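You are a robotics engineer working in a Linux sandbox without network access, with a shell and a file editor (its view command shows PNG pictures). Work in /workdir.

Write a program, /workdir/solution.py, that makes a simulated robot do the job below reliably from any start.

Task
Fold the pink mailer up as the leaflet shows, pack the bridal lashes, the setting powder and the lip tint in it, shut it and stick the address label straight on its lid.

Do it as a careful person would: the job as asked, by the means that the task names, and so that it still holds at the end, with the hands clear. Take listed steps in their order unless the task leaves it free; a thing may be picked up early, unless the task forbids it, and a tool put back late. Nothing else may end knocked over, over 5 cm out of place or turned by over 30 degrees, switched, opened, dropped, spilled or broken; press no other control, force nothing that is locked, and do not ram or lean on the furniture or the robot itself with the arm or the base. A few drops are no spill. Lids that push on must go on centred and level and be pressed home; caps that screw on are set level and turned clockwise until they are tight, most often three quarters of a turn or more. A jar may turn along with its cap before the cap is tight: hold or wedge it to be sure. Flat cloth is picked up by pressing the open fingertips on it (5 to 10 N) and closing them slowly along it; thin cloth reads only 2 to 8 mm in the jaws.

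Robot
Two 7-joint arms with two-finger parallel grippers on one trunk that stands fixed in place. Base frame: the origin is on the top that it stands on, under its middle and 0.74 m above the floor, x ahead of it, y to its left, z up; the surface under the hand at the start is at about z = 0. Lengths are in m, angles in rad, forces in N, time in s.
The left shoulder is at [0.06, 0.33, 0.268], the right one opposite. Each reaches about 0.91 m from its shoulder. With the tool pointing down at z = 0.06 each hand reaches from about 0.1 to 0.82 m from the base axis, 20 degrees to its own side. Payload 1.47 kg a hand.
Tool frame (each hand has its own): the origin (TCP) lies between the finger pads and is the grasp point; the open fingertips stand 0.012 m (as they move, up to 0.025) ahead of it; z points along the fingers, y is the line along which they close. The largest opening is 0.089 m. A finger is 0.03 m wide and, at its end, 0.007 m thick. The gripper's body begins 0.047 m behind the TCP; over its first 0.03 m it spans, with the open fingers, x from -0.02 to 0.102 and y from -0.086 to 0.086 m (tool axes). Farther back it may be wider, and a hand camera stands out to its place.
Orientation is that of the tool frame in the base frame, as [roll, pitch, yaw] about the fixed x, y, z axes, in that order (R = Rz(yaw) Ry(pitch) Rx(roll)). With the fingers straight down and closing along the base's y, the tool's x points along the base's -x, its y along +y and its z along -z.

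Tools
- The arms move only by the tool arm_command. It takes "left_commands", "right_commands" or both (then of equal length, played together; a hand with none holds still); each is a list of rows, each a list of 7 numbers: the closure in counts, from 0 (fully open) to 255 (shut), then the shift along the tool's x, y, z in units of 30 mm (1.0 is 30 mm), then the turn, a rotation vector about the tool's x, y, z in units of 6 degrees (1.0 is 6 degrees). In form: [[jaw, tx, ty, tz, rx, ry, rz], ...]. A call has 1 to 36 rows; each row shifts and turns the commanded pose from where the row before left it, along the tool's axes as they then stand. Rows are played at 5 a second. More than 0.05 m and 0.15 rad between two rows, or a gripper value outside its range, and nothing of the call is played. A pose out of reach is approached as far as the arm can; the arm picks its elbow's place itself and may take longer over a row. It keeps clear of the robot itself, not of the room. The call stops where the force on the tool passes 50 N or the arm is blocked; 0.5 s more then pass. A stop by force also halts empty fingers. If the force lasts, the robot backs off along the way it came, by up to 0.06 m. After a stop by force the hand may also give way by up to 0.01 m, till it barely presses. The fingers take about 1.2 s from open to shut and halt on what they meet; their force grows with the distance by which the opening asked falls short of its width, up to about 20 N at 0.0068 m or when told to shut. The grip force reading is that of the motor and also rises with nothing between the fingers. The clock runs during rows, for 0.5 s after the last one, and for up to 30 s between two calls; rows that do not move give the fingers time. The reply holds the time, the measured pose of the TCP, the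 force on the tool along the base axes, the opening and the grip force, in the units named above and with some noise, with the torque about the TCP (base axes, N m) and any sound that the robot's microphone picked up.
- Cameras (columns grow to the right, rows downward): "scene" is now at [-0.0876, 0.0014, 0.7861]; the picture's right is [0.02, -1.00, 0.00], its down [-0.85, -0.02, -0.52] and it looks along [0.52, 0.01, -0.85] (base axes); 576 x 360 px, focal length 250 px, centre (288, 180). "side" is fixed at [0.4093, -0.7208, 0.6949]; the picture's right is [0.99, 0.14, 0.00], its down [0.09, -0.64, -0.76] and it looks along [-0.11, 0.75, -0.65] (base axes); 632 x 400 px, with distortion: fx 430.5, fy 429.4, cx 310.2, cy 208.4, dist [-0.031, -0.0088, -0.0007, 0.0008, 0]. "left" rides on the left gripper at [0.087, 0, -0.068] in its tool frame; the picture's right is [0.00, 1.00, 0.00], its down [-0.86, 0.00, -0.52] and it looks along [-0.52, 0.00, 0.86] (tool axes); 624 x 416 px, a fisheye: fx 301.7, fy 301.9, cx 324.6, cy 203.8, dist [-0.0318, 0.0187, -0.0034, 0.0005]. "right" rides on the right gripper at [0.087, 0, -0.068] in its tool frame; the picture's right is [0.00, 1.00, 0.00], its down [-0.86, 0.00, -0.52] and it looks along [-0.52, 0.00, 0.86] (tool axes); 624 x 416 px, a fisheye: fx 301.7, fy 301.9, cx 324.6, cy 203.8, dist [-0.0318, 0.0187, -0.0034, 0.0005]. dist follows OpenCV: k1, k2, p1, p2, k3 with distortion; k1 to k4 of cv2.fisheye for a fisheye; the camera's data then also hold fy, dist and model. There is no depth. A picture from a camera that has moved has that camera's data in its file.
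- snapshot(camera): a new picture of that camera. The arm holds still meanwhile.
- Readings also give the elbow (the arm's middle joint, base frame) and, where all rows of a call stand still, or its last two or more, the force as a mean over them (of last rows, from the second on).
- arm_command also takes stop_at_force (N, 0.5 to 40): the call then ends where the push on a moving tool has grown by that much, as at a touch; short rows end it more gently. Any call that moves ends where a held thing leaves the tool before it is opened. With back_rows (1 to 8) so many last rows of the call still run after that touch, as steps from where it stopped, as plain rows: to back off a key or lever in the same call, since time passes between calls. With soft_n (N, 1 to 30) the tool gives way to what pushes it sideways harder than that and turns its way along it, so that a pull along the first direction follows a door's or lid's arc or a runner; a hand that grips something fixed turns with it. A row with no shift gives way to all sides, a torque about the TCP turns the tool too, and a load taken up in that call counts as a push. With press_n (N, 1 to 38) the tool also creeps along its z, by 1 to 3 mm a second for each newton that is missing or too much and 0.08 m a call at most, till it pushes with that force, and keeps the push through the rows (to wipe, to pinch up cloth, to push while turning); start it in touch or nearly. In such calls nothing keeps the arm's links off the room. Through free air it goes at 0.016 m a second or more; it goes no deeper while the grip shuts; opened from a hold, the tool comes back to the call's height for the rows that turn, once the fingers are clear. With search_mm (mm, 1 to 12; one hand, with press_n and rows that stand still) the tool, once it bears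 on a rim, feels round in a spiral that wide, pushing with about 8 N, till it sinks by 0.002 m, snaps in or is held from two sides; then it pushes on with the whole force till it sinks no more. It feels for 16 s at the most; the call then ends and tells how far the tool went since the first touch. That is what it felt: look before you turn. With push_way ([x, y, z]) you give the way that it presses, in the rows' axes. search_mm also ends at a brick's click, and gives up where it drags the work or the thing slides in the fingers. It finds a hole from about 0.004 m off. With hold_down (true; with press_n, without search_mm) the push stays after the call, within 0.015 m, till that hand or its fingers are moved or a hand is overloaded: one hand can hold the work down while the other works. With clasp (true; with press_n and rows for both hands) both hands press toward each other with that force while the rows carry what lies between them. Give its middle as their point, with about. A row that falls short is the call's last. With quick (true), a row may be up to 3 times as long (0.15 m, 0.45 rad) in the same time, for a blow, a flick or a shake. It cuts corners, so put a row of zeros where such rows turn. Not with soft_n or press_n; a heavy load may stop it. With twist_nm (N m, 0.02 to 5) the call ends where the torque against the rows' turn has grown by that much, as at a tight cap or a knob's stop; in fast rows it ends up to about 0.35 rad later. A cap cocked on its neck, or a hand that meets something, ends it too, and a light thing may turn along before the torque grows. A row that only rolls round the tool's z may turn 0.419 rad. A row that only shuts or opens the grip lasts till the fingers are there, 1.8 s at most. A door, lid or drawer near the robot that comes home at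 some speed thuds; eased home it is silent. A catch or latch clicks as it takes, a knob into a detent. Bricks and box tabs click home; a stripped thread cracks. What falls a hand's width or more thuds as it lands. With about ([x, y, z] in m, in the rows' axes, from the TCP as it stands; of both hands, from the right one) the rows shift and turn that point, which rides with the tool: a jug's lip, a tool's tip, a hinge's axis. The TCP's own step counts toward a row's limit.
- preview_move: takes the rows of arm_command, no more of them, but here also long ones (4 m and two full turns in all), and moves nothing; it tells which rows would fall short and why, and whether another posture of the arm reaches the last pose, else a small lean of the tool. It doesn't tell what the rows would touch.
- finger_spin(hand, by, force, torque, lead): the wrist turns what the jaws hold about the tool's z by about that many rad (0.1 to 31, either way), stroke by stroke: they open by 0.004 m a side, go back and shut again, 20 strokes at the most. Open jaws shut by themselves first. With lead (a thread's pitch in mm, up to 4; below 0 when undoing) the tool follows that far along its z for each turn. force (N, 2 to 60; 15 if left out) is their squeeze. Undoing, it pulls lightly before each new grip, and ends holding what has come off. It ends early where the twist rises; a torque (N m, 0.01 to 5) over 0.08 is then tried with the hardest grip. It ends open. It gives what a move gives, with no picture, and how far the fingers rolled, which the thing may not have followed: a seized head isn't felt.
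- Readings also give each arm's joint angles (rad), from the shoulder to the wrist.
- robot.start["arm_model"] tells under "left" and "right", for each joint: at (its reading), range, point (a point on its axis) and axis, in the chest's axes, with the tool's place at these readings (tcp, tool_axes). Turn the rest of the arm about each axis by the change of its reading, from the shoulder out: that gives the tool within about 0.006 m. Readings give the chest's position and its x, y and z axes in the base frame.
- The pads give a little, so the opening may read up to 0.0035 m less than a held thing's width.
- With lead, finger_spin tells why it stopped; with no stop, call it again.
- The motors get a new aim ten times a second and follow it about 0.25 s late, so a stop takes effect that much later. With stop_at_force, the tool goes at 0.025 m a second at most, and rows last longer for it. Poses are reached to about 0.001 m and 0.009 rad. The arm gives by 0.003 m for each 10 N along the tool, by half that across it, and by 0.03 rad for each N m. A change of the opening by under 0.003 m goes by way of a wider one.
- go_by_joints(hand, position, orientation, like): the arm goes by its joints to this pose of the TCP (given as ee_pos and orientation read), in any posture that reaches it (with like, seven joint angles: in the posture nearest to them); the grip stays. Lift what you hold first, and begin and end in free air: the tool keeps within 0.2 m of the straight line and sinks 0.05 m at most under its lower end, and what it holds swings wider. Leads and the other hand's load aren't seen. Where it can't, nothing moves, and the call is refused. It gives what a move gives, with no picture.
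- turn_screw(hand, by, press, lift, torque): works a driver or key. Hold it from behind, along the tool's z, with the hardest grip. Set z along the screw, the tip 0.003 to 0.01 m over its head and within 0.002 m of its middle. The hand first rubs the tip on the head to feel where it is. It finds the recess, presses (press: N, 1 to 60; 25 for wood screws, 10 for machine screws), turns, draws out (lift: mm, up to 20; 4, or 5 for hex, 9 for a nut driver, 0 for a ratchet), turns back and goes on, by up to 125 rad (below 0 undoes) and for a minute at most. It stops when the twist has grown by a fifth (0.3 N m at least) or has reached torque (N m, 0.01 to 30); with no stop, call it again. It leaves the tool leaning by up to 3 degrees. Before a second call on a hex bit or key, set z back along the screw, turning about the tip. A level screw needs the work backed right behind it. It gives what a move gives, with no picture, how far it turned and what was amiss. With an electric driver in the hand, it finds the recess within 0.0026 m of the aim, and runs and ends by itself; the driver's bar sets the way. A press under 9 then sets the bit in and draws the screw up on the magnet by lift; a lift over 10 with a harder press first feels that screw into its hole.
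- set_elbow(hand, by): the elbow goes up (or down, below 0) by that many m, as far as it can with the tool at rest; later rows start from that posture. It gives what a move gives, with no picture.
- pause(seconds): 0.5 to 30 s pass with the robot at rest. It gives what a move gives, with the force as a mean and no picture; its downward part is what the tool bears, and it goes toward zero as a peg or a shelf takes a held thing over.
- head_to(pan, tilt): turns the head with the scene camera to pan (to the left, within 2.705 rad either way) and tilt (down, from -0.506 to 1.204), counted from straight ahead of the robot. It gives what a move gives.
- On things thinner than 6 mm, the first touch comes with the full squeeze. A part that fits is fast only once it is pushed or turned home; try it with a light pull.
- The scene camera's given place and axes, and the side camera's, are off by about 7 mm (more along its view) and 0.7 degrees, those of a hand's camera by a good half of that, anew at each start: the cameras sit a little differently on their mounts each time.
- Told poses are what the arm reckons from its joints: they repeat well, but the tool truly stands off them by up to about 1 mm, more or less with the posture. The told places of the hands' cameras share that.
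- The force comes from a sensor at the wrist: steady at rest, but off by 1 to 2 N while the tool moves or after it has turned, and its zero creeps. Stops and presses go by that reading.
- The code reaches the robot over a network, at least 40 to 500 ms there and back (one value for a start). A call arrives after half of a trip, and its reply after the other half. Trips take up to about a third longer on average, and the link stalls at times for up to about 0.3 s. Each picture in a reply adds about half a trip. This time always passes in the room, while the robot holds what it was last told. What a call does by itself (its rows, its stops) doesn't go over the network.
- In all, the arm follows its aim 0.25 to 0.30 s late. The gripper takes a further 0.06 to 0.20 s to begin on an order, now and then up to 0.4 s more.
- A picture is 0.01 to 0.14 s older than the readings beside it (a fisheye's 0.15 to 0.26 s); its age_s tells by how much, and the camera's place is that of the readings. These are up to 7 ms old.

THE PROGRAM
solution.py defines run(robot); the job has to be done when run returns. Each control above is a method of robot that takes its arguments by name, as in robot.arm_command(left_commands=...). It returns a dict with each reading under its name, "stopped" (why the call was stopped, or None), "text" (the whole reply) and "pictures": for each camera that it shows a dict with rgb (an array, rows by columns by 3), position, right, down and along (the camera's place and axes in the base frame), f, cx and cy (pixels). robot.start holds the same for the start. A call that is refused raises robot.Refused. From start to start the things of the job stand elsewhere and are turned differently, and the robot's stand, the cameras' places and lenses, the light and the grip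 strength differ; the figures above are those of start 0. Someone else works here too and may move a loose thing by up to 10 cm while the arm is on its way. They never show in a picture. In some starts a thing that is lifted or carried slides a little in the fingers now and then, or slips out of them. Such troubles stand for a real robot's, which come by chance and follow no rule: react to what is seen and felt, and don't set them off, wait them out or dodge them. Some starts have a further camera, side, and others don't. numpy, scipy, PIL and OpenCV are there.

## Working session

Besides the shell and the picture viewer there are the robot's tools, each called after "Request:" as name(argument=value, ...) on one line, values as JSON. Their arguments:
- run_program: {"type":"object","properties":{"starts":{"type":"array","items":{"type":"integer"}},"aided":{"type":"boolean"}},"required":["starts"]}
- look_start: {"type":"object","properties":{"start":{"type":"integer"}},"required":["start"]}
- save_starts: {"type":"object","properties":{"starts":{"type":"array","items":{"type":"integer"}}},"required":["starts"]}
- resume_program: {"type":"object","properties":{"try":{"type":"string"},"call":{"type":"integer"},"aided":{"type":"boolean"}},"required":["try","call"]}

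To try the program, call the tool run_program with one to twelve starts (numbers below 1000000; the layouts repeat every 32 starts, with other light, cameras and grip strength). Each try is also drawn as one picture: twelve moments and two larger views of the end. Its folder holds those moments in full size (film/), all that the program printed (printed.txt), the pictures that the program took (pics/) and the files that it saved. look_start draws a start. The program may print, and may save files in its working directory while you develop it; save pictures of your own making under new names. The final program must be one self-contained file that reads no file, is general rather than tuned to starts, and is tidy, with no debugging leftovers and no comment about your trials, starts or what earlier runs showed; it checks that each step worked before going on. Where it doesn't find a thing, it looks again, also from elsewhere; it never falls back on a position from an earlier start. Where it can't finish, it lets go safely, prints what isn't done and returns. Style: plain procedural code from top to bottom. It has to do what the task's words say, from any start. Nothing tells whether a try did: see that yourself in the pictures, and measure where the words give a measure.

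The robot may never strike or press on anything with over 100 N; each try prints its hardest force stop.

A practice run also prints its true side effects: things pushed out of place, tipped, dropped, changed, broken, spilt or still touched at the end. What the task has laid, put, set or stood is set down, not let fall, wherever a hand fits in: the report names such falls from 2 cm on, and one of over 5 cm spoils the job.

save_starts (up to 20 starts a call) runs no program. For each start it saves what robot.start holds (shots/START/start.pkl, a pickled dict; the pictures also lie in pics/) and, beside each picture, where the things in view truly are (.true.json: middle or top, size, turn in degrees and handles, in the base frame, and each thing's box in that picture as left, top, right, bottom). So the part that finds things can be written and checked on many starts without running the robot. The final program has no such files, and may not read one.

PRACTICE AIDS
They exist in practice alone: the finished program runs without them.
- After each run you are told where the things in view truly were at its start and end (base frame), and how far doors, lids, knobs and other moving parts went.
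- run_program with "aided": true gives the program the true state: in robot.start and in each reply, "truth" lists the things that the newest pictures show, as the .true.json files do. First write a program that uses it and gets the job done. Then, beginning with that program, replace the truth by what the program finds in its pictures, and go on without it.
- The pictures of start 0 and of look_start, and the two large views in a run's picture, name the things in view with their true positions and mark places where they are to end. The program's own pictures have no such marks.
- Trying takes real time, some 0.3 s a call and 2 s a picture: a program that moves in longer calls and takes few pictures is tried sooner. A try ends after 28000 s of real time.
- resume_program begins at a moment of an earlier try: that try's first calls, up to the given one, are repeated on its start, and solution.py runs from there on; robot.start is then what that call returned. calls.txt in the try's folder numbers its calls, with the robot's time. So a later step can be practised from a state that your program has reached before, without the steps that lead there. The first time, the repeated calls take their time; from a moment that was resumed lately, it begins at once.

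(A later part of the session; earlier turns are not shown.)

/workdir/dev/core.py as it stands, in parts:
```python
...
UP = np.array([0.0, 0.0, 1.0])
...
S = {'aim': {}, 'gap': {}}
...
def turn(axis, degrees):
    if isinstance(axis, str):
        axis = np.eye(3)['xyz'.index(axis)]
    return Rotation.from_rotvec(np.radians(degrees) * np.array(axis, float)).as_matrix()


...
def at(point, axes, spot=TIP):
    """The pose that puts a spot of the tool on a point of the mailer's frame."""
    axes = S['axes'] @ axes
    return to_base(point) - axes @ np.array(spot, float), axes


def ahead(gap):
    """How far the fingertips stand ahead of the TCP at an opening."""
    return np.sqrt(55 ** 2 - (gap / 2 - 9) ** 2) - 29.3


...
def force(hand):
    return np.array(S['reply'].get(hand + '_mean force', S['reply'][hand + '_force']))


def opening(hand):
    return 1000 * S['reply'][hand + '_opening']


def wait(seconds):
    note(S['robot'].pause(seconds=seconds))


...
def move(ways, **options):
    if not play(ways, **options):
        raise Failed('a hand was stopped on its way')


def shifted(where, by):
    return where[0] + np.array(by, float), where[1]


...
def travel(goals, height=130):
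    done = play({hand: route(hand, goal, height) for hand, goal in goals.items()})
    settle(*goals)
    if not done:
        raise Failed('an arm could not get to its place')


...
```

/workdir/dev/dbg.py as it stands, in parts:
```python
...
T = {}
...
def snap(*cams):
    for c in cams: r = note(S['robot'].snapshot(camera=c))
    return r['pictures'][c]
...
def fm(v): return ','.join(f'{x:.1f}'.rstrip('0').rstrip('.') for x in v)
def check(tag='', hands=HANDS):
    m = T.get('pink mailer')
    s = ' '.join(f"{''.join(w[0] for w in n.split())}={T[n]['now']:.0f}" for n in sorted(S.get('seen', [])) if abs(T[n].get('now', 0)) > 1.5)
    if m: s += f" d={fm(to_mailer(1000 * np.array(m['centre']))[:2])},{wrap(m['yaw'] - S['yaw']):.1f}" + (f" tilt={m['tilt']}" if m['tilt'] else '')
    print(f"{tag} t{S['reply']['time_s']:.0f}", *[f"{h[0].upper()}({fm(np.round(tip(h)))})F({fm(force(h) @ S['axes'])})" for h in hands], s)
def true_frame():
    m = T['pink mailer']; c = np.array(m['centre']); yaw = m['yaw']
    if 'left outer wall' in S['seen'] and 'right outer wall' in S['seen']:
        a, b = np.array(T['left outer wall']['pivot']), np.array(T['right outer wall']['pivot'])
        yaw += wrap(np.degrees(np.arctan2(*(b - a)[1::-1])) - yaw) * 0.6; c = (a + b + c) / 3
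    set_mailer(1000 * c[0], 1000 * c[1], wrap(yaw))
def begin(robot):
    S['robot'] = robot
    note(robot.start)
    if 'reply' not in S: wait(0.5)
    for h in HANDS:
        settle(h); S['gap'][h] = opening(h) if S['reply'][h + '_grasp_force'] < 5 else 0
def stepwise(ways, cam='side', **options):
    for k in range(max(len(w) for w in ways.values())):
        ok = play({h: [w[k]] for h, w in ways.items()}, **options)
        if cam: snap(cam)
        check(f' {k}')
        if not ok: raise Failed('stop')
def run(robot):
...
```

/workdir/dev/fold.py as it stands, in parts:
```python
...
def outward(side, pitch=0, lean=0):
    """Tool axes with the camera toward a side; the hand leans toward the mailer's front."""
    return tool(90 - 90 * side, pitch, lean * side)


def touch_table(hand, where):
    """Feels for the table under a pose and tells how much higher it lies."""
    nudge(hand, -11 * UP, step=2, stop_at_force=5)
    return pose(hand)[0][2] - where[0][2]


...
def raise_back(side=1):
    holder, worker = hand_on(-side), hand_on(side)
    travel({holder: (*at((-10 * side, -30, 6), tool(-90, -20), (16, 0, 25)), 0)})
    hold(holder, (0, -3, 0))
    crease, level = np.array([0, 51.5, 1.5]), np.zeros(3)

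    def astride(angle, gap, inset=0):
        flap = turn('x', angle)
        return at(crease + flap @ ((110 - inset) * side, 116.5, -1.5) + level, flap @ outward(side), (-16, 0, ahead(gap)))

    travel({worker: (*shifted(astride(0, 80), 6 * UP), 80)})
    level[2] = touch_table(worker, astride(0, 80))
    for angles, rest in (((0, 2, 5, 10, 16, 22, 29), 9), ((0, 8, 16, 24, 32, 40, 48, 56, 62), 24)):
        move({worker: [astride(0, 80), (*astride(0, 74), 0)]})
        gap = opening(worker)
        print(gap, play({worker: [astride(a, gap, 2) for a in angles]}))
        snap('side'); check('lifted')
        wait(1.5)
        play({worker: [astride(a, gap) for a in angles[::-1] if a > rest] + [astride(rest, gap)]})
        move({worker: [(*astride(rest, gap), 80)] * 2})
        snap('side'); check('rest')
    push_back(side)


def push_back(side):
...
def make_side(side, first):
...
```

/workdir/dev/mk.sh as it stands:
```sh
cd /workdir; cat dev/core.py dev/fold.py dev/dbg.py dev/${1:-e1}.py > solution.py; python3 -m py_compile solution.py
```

Request:
resume_program(try="runs/039_start0", call=19, aided=true)

```text
start 0: the program ran to its end; ended at 189 s after 82 calls; force stops 0; side effects: none; picture: runs/040_start0/film.png
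truly, at the start (base frame, m): pink mailer middle [0.304, 0.05, 0.002], turned 94.0 degrees; bridal lashes middle [0.377, -0.289, 0.013], turned 89.0 degrees; pink mailer inside top [0.3, 0.05, 0.003], turned 94.0 degrees; setting powder middle [0.221, -0.285, 0.013], turned 89.0 degrees; lip tint middle [0.299, -0.287, 0.014], turned 89.0 degrees; address label middle [0.313, 0.386, 0.076], turned 79.0 degrees; pink mailer right front ear middle [0.381, 0.168, 0.002], turned to -0.0 degrees (shut 90.0, open 0.0); pink mailer front wall middle [0.39, 0.056, 0.002], turned to 0.0 degrees (shut 90.0, open 0.0); pink mailer right outer wall middle [0.296, 0.178, 0.002], turned to -0.0 degrees (shut 90.0, open 0.0); order tray middle [0.297, -0.287, 0.006], turned 89.0 degrees; pink mailer right wall top middle [0.294, 0.215, 0.002], turned to -0.0 degrees (shut 90.0, open 0.0); pink mailer left inner wall middle [0.317, -0.152, 0.002], turned to -0.0 degrees (shut 90.0, open 0.0); pink mailer right inner wall middle [0.291, 0.252, 0.002], turned to -0.0 degrees (shut 90.0, open 0.0); pink mailer left front ear middle [0.396, -0.057, 0.002], turned to -0.0 degrees (shut 90.0, open 0.0); pink mailer left wall top middle [0.315, -0.116, 0.002], turned to -0.0 degrees (shut 90.0, open 0.0); pink mailer right back ear middle [0.213, 0.157, 0.002], turned to 0.0 degrees (shut 90.0, open 0.0)
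truly, at the end (base frame, m): pink mailer middle [0.365, 0.071, 0.009], turned 90.0 degrees; bridal lashes middle [0.377, -0.289, 0.013], turned 89.0 degrees; pink mailer inside top [0.361, 0.071, 0.01], turned 90.0 degrees; setting powder middle [0.221, -0.285, 0.013], turned 89.0 degrees; lip tint middle [0.299, -0.287, 0.014], turned 89.0 degrees; address label middle [0.313, 0.386, 0.076], turned 79.0 degrees; pink mailer left wall top middle [0.356, -0.02, 0.077], turned to 91.9 degrees (shut 90.0, open 0.0); pink mailer front wall middle [0.413, 0.071, 0.05], turned to 87.2 degrees (shut 90.0, open 0.0); pink mailer left front ear middle [0.39, -0.02, 0.046], turned to 89.4 degrees (shut 90.0, open 0.0); pink mailer left inner wall middle [0.36, -0.016, 0.043], turned to 87.5 degrees (shut 90.0, open 0.0); pink mailer left outer wall middle [0.36, -0.023, 0.043], turned to 89.6 degrees (shut 90.0, open 0.0); pink mailer right front ear middle [0.417, 0.183, 0.049], turned to -10.4 degrees (shut 90.0, open 0.0); pink mailer left back ear middle [0.281, -0.042, 0.002], turned to 1.2 degrees (shut 90.0, open 0.0); pink mailer right outer wall middle [0.365, 0.199, 0.009], turned to 0.0 degrees (shut 90.0, open 0.0); pink mailer back wall middle [0.279, 0.071, 0.002], turned to 7.8 degrees (shut 90.0, open 0.0); pink mailer right wall top middle [0.365, 0.236, 0.009], turned to 0.0 degrees (shut 90.0, open 0.0)
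truly, parts that move: pink mailer right front ear turns from 90 (shut) to 0 (open) degrees: -0 at the start, -24.6 to -0 on the way, -10.4 at the end; pink mailer front wall turns from 90 (shut) to 0 (open) degrees: 0 at the start, 0 to 145.5 on the way, 87.2 at the end; pink mailer right outer wall turns from 90 (shut) to 0 (open) degrees: -0 at the start, -0.1 to 1.2 on the way, 0 at the end; pink mailer right wall top turns from 90 (shut) to 0 (open) degrees: -0 at the start, -0 to 0.2 on the way, 0 at the end; pink mailer left inner wall turns from 90 (shut) to 0 (open) degrees: -0 at the start, -0 to 99.3 on the way, 87.5 at the end; pink mailer right inner wall turns from 90 (shut) to 0 (open) degrees: -0 at the start, -0 to -0 on the way, -0 at the end; pink mailer left front ear turns from 90 (shut) to 0 (open) degrees: -0 at the start, -24.6 to 143.6 on the way, 89.4 at the end; pink mailer left wall top turns from 90 (shut) to 0 (open) degrees: -0 at the start, -0 to 91.9 on the way, 91.9 at the end
-0.3,0.3,0.2 tilt=3
   ! stopped in row 5 (right hand): the held thing left the tool; the commanded pose is now the measured one
rest t72 L(9,-24,7)F(5.7,2.6,32.8) R(-126,167,13)F(0.4,-0.3,-0.1) bw=4 fw=80 lfe=-10 rfe=-10 d=0.7,1.3,-0.8
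   ! stopped in row 9 (right hand): the held thing left the tool; the commanded pose is now the measured one
65.69999999999999 False
lifted t78 L(9,-25,7)F(5.5,1.1,31.8) R(-125,114,102)F(1.2,-1.2,1.5) bw=6 fw=80 lfe=-10 llw=26 rfe=-10 d=0.7,0.3,-0.8
rest t84 L(8,-25,6)F(4.8,0.4,31) R(-125,160,44)F(0.4,-0.5,0.6) bw=6 fw=80 lfe=-10 llw=24 l=7 rfe=-10 d=0.7,0.3,-0.8
back max t91 L(8,-25,6)F(4.2,1.2,33.5) R(-14,14,18)F(-0.2,0.4,-1.5) bw=6 fw=80 lfe=-10 l=7 rfe=-10 d=-0.3,0.3,-0.8
back t104 L(14,-15,19)F(2.3,1.1,-2.4) R(-134,202,26)F(-0.2,0.1,0) bw=5 fw=82 lfe=-10 llw=20 l=7 rfe=-10 d=3.7,1.3,0.2 tilt=4
ear t119 L(0,-51,40)F(1.4,0.4,-1.5) R(-71,44,12)F(-0.1,-0.1,0.7) bw=6 fw=84 lfe=-11 llw=20 rfe=-10 d=0.7,-0.3,-0.2 tilt=6
ear t129 L(4,-54,39)F(7.4,-3.6,-1.8) R(-73,-34,12)F(-5.7,4.9,2) bw=7 fw=87 lbe=2 lfe=143 low=3 rfe=-10 d=8.7,-3.4,1.8 tilt=4
pushed t140 L(0,-51,40)F(1.4,0.2,-1.5) R(-106,60,128)F(-0.5,0.3,-1.1) bw=7 fw=86 lbe=2 lfe=82 llw=20 low=3 rfe=-10 d=5.7,0.6,-0.2 tilt=5
up t153 L(-0,-51,40)F(1.7,0.2,-1.5) R(-99,-5,106)F(-1.6,-0.2,-0.1) bw=8 fw=86 lbe=2 lfe=89 liw=5 low=88 lwt=6 rfe=-10 d=5.7,0.6,-0.2 tilt=5
near t156 L(-2,-51,39)F(-2.7,-1,-5.2) R(-83,-13,35)F(3.4,0.1,3.2) bw=8 fw=86 lfe=89 liw=83 low=89 lwt=84 rfe=-10 d=1.7,-0.3,-0.2 tilt=4
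20.5
[89.2, 79.9, 89.1][89.2, 79.1, 90.4][89.2, 78.6, 91.3][89.2, 78.1, 92.0][89.2, 77.2, 93.3][89.2, 76.5, 94.5]   ! heard: click
9.9
drawn t166 L(1,-50,36)F(-0.8,-3,-11.4) R(-85,-15,27)F(-1.8,2.2,20.3) bw=8 fw=88 lbe=2 lfe=90 liw=99 low=90 lwt=81 rfe=-10 d=5.7,0.6,0.8 tilt=3
eased t168 L(-1,-52,40)F(0.5,0.4,-2.9) R(-87,-13,21)F(-0,-1.1,1.2) bw=8 fw=86 lfe=89 liw=96 low=90 lwt=84 rfe=-10 d=4.7,-0.3,-0.2 tilt=4
rel t170 L(-0,-51,40)F(1.7,0.1,-2.3) R(-88,-12,80)F(-1.1,-0.9,-0.3) bw=8 fw=86 lbe=2 lfe=89 liw=96 low=90 lwt=84 rfe=-10 d=4.7,-0.3,-0.2 tilt=5
pushed t177 L(-0,-52,40)F(1.7,0.2,-2.4) R(-105,61,128)F(-0.8,0.6,-0.8) bw=8 fw=86 lbe=2 lfe=89 liw=96 llw=20 low=90 lwt=84 rfe=-10 d=4.7,-0.3,-0.2 tilt=5
pressed t187 L(-0,-52,40)F(1.7,0.2,-2.2) R(-89,-6,89)F(-1.6,-1.2,0.2) bw=8 fw=87 lbe=3 lfe=89 liw=88 low=90 lwt=92 rfe=-10 d=5.7,-0.4,-0.2 tilt=4
side1 t189 L(15,-51,82)F(1.4,0.1,-2.1) R(-89,-6,89)F(-1.2,-1.1,0.3) bw=8 fw=87 lfe=89 liw=88 low=90 lwt=92 rfe=-10 d=5.7,-0.4,-0.2 tilt=8
```

```bash
cd /workdir && head -3 runs/040_start0/printed.txt | cut -c1-200
python3 - <<'EOF'
s=open('dev/fold.py').read()
a=s.index("    def astride("); b=s.index("    push_back(side)\n")
s=s[:a]+'''    def astride(angle, gap, flex=0):
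        wall, lid = turn('x', angle), turn('x', angle + flex)
        point = crease + wall @ (0, 68.9, 0) + lid @ (103 * side, 47.5, -1.5)
        return at(point + level, lid @ outward(side), (-16, 0, ahead(gap)))

    travel({worker: (*shifted(astride(0, 83), 6 * UP), 83)})
    level[2] = touch_table(worker, astride(0, 83))
    for angles, rest in (((0, 1, 3, 6, 10, 15, 20, 26), 9), ((0, 5, 10, 17, 24, 32, 40, 48, 54), 24)):
        move({worker: [shifted(astride(0, 83), -UP), (*shifted(astride(0, 83), UP), 0)]})
        gap = opening(worker)
        print(gap, force(worker), level)
        stepwise({worker: [astride(a, gap, min(8, 0.6 * a)) for a in angles]})
        wait(1.5)
        way = [astride(a, gap, min(8, 0.3 * (a - rest))) for a in np.linspace(angles[-1], rest, 5)]
        move({worker: way + [(*way[-1], 83)] * 2})
        snap('side'); check('rest')
'''+s[b:]
open('dev/fold.py','w').write(s)
s=open('dev/dbg.py').read()
s=s.replace("        check(f' {k}')\n","        print(fm(force(list(ways)[0]) @ S['axes']), round(opening(list(ways)[0]), 1), [round(T[n]['now']) for n in WATCH if n in T], end=' | ')\n").replace("T = {}","T = {}; WATCH = ['back wall', 'lid', 'left lid wing']")
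open('dev/dbg.py','w').write(s)
EOF
cat > dev/e2.py <<'EOF'

def trial(robot):
    begin(robot); snap('scene'); true_frame()
    raise_back(-1); snap('side', 'scene'); check('back'); true_frame()
    if T['back wall']['now'] > 60:
        make_side(-1, 1); snap('side', 'scene'); check('side1'); true_frame()
EOF
sh dev/mk.sh e2
```

```text
70.0 True
lifted t67 L(9,-24,7)F(6.4,2.1,33.2) R(-125,160,51)F(-2.8,0.4,-1.6) bw=18 fw=83 lfe=-10 llw=6 l=9 rfe=-10 d=-0.3,0.3,0.2 tilt=3
   ! stopped in row 5 (right hand): the held thing left the tool; the commanded pose is now the measured one
```

Request:
resume_program(try="runs/039_start0", call=19, aided=true)

```text
start 0: the program ran to its end; ended at 75 s after 24 calls; force stops 0; side effects: gift is still touched; gift front is still touched; picture: runs/041_start0/film.png
truly, at the start (base frame, m): pink mailer middle [0.304, 0.05, 0.002], turned 94.0 degrees; bridal lashes middle [0.377, -0.289, 0.013], turned 89.0 degrees; pink mailer inside top [0.3, 0.05, 0.003], turned 94.0 degrees; setting powder middle [0.221, -0.285, 0.013], turned 89.0 degrees; lip tint middle [0.299, -0.287, 0.014], turned 89.0 degrees; address label middle [0.313, 0.386, 0.076], turned 79.0 degrees; pink mailer right front ear middle [0.381, 0.168, 0.002], turned to -0.0 degrees (shut 90.0, open 0.0); pink mailer front wall middle [0.39, 0.056, 0.002], turned to 0.0 degrees (shut 90.0, open 0.0); pink mailer right outer wall middle [0.296, 0.178, 0.002], turned to -0.0 degrees (shut 90.0, open 0.0); order tray middle [0.297, -0.287, 0.006], turned 89.0 degrees; pink mailer right wall top middle [0.294, 0.215, 0.002], turned to -0.0 degrees (shut 90.0, open 0.0); pink mailer left inner wall middle [0.317, -0.152, 0.002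], turned to -0.0 degrees (shut 90.0, open 0.0); pink mailer right inner wall middle [0.291, 0.252, 0.002], turned to -0.0 degrees (shut 90.0, open 0.0); pink mailer left front ear middle [0.396, -0.057, 0.002], turned to -0.0 degrees (shut 90.0, open 0.0); pink mailer left wall top middle [0.315, -0.116, 0.002], turned to -0.0 degrees (shut 90.0, open 0.0); pink mailer right back ear middle [0.213, 0.157, 0.002], turned to 0.0 degrees (shut 90.0, open 0.0)
truly, at the end (base frame, m): pink mailer middle [0.366, 0.061, 0.002], turned 90.0 degrees; bridal lashes middle [0.377, -0.289, 0.013], turned 89.0 degrees; pink mailer inside top [0.362, 0.061, 0.003], turned 90.0 degrees; setting powder middle [0.221, -0.285, 0.013], turned 89.0 degrees; lip tint middle [0.299, -0.287, 0.014], turned 89.0 degrees; address label middle [0.313, 0.386, 0.076], turned 79.0 degrees; pink mailer front wall middle [0.424, 0.061, 0.035], turned to 79.9 degrees (shut 90.0, open 0.0); pink mailer left lid wing middle [0.196, -0.046, 0.002], turned to -0.1 degrees (shut 90.0, open 0.0); pink mailer left back ear middle [0.281, -0.051, 0.002], turned to 0.0 degrees (shut 90.0, open 0.0); pink mailer right front ear middle [0.428, 0.173, 0.033], turned to -10.5 degrees (shut 90.0, open 0.0); pink mailer back wall middle [0.28, 0.061, 0.002], turned to 0.2 degrees (shut 90.0, open 0.0); pink mailer left front ear middle [0.427, -0.052, 0.033], turned to -10.5 degrees (shut 90.0, open 0.0); pink mailer right outer wall middle [0.367, 0.189, 0.002], turned to 0.7 degrees (shut 90.0, open 0.0); pink mailer lid middle [0.196, 0.062, 0.002], turned to -0.4 degrees (shut 90.0, open 0.0); pink mailer left outer wall middle [0.366, -0.067, 0.002], turned to 0.6 degrees (shut 90.0, open 0.0); pink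 mailer right back ear middle [0.282, 0.174, 0.002], turned to 0.1 degrees (shut 90.0, open 0.0)
truly, parts that move: pink mailer right front ear turns from 90 (shut) to 0 (open) degrees: -0 at the start, -10.5 to -0 on the way, -10.5 at the end; pink mailer front wall turns from 90 (shut) to 0 (open) degrees: 0 at the start, 0 to 85.8 on the way, 79.9 at the end; pink mailer right outer wall turns from 90 (shut) to 0 (open) degrees: -0 at the start, -0 to 0.7 on the way, 0.7 at the end; pink mailer right wall top turns from 90 (shut) to 0 (open) degrees: -0 at the start, -0 to -0 on the way, -0 at the end; pink mailer left inner wall turns from 90 (shut) to 0 (open) degrees: -0 at the start, -0 to -0 on the way, -0 at the end; pink mailer right inner wall turns from 90 (shut) to 0 (open) degrees: -0 at the start, -0 to -0 on the way, -0 at the end; pink mailer left front ear turns from 90 (shut) to 0 (open) degrees: -0 at the start, -10.5 to -0 on the way, -10.5 at the end; pink mailer left wall top turns from 90 (shut) to 0 (open) degrees: -0 at the start, -0 to -0 on the way, -0 at the end
75.89999999999999 [1.7 0.1 4.3] [0.  0.  0.5]
1.3,-2.8,1.5 75.9 [0, 0, 0] | 2.3,-3.2,-0.9 75.6 [0, 1, 0] | 2,-3.9,-1.1 75.6 [2, 2, 0] | 0.3,-3.8,-0.5 75.2 [5, 5, 0] | 0.2,-4.4,-0.7 75.2 [8, 7, 0] | 0.7,-3.1,-0.9 74.9 [12, 10, 0] | 0.5,-0.2,-0.8 74.9 [15, 12, 2] |    ! stopped in row 1 (right hand): the held thing left the tool; the commanded pose is now the measured one
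0,-1.2,0.8 24.4 [0, 0, 0] | FAILED stop ['trial:454', 'raise_back:258', 'stepwise:446']
at fail t74 L(8,-25,6)F(5.6,1.3,31.7) R(-119,162,40)F(0,-1.2,0.8) fw=80 lfe=-10 rfe=-10 d=-0.3,0.3,0.2
```

```bash
cd /workdir && ls dev tmp && cat dev/core.py
```

```text
dev:
base.py
core.py
dbg.py
e1.py
e2.py
fold.py
mk.sh
vis.py

tmp:
a.png
b.png
grid.py
m0.png
m1.png
mont.py
r.py
t.py
import cv2
import numpy as np
from scipy.spatial.transform import Rotation

HANDS = ('left', 'right')
SHOULDER = {'left': np.array([60.0, 330.0, 268.0]), 'right': np.array([60.0, -330.0, 268.0])}
FINGERS_DOWN = np.diag([1.0, -1.0, -1.0])
UP = np.array([0.0, 0.0, 1.0])
OPEN = 88.8
TIP = (0, 0, 25)

S = {'aim': {}, 'gap': {}}


class Failed(Exception):
    pass


# ---------------------------------------------------------------- geometry

def turn(axis, degrees):
    if isinstance(axis, str):
        axis = np.eye(3)['xyz'.index(axis)]
    return Rotation.from_rotvec(np.radians(degrees) * np.array(axis, float)).as_matrix()


def heading(degrees):
    return np.array([np.cos(np.radians(degrees)), np.sin(np.radians(degrees)), 0.0])


def wrap(degrees, period=360):
    return (degrees + period / 2) % period - period / 2


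def set_mailer(x, y, yaw):
    S['origin'], S['yaw'], S['axes'] = np.array([x, y, 0.0]), yaw, turn('z', yaw)


def to_base(points):
    return np.asarray(points, float) @ S['axes'].T + S['origin']


def to_mailer(points):
    return (np.asarray(points, float) - S['origin']) @ S['axes']


def hand_on(side):
    """The hand on the mailer's right (+1) or left (-1)."""
    return 'left' if side * S['axes'][1, 0] > 0 else 'right'


def tool(azimuth, pitch=0, roll=0):
    """Tool axes with the camera toward the azimuth; pitch swings the fingers that way, roll to its left."""
    return turn('z', azimuth) @ FINGERS_DOWN @ turn('y', pitch) @ turn('x', roll)


def at(point, axes, spot=TIP):
    """The pose that puts a spot of the tool on a point of the mailer's frame."""
    axes = S['axes'] @ axes
    return to_base(point) - axes @ np.array(spot, float), axes


def ahead(gap):
    """How far the fingertips stand ahead of the TCP at an opening."""
    return np.sqrt(55 ** 2 - (gap / 2 - 9) ** 2) - 29.3


# ---------------------------------------------------------------- motion

def note(reply):
    S['reply'] = reply
    return reply


def pose(hand):
    reply = S['reply']
    return 1000 * np.array(reply[hand + '_ee_pos']), Rotation.from_euler('xyz', reply[hand + '_orientation']).as_matrix()


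def force(hand):
    return np.array(S['reply'].get(hand + '_mean force', S['reply'][hand + '_force']))


def opening(hand):
    return 1000 * S['reply'][hand + '_opening']


def wait(seconds):
    note(S['robot'].pause(seconds=seconds))


def line(start, end, step=45.0, swing=0.14):
    shift = end[0] - start[0]
    spin = Rotation.from_matrix(start[1].T @ end[1]).as_rotvec()
    count = max(1, int(np.ceil(max(np.linalg.norm(shift) / step, np.linalg.norm(spin) / swing) - 1e-6)))
    return [(start[0] + shift * k / count, start[1] @ Rotation.from_rotvec(spin * k / count).as_matrix(), *end[2:])
            for k in range(1, count + 1)]


def play(ways, step=45.0, **options):
    """Moves the hands through their waypoints (position, axes[, opening]). Tells whether they got through."""
    paths = {}
    for hand, way in ways.items():
        paths[hand] = [q for a, b in zip([S['aim'][hand]] + way, way) for q in line(a, b, step)]
    length = max(len(path) for path in paths.values())
    for first in range(0, length, 36):
        commands = {}
        for hand, path in paths.items():
            rows = []
            for k in range(first, min(length, first + 36)):
                position, axes, *gap = path[min(k, len(path) - 1)]
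                before, frame = S['aim'][hand]
                S['gap'][hand] = gap[0] if gap else S['gap'][hand]
                rows.append([float(np.clip(255 * (1 - S['gap'][hand] / OPEN), 0, 255))]
                            + (frame.T @ (position - before) / 30).tolist()
                            + (Rotation.from_matrix(frame.T @ axes).as_rotvec(degrees=True) / 6).tolist())
                S['aim'][hand] = (position, axes)
            commands[hand + '_commands'] = rows
        reply = note(S['robot'].arm_command(**commands, **options))
        if reply['stopped'] or 'out of reach' in reply['text']:
            for hand in paths:
                S['aim'][hand] = pose(hand)
            return False
        if 'press_n' in options:
            for hand in paths:
                position, axes = pose(hand)
                S['aim'][hand] = (position - force(hand) / [2, 2, 3], axes)
    return True


def move(ways, **options):
    if not play(ways, **options):
        raise Failed('a hand was stopped on its way')


def shifted(where, by):
    return where[0] + np.array(by, float), where[1]


def nudge(hand, by, **options):
    return play({hand: [shifted(S['aim'][hand], by)]}, **options)


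def settle(*hands):
    """Takes the measured pose of hands in free air as their aim."""
    for hand in hands:
        S['aim'][hand] = pose(hand)


def twist_and_lean(hand, where):
    """Splits an attitude into a turn about the vertical, within the wrist's range, and a lean."""
    along = where[1][:, 2]
    axis = np.cross(-UP, along)
    lean = axis / (np.linalg.norm(axis) + 1e-12) * np.arccos(np.clip(-along[2], -1, 1))
    side = Rotation.from_rotvec(-lean).apply(where[1][:, 0])
    out = where[0] - 247 * along - SHOULDER[hand]
    radial = np.degrees(np.arctan2(out[1], out[0]))
    return radial + wrap(np.degrees(np.arctan2(side[1], side[0])) - radial), lean


def route(hand, goal, height):
    """Waypoints up to a height, across and down to the goal."""
    start = S['aim'][hand]
    (twist0, lean0), (twist1, lean1) = twist_and_lean(hand, start), twist_and_lean(hand, goal)
    begin, end = (np.r_[p[0][:2], max(height, p[0][2])] for p in (start, goal))
    way = line(start, (begin, start[1])) if begin[2] > start[0][2] + 0.1 else []
    swing = np.hypot(np.radians(twist1 - twist0), np.linalg.norm(lean1 - lean0))
    count = max(1, int(np.ceil(max(np.linalg.norm(end - begin) / 45, swing / 0.13))))
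    for share in np.linspace(0, 1, count + 1)[1:]:
        lean = Rotation.from_rotvec(lean0 + (lean1 - lean0) * share).as_matrix()
        way.append((begin + (end - begin) * share, lean @ tool(twist0 + (twist1 - twist0) * share), *goal[2:]))
    return way + [goal]


def travel(goals, height=130):
    done = play({hand: route(hand, goal, height) for hand, goal in goals.items()})
    settle(*goals)
    if not done:
        raise Failed('an arm could not get to its place')


def hold(hand, against=(0, 0, 0), push=33):
    """Presses the card down under the fingertips and keeps it so, leaning against the push to come."""
    options = dict(press_n=push, hold_down=True, push_way=(S['aim'][hand][1].T @ -UP).tolist())
    play({hand: [S['aim'][hand]] * 2}, **options)
    drag = (force(hand) - S['axes'] @ np.array(against, float)) * [1, 1, 0]
    play({hand: [shifted(S['aim'][hand], drag / 2.5)] * 2}, **options)


def let_up(hand, by=20):
    play({hand: [shifted(pose(hand), UP * by)]})
    settle(hand)
```

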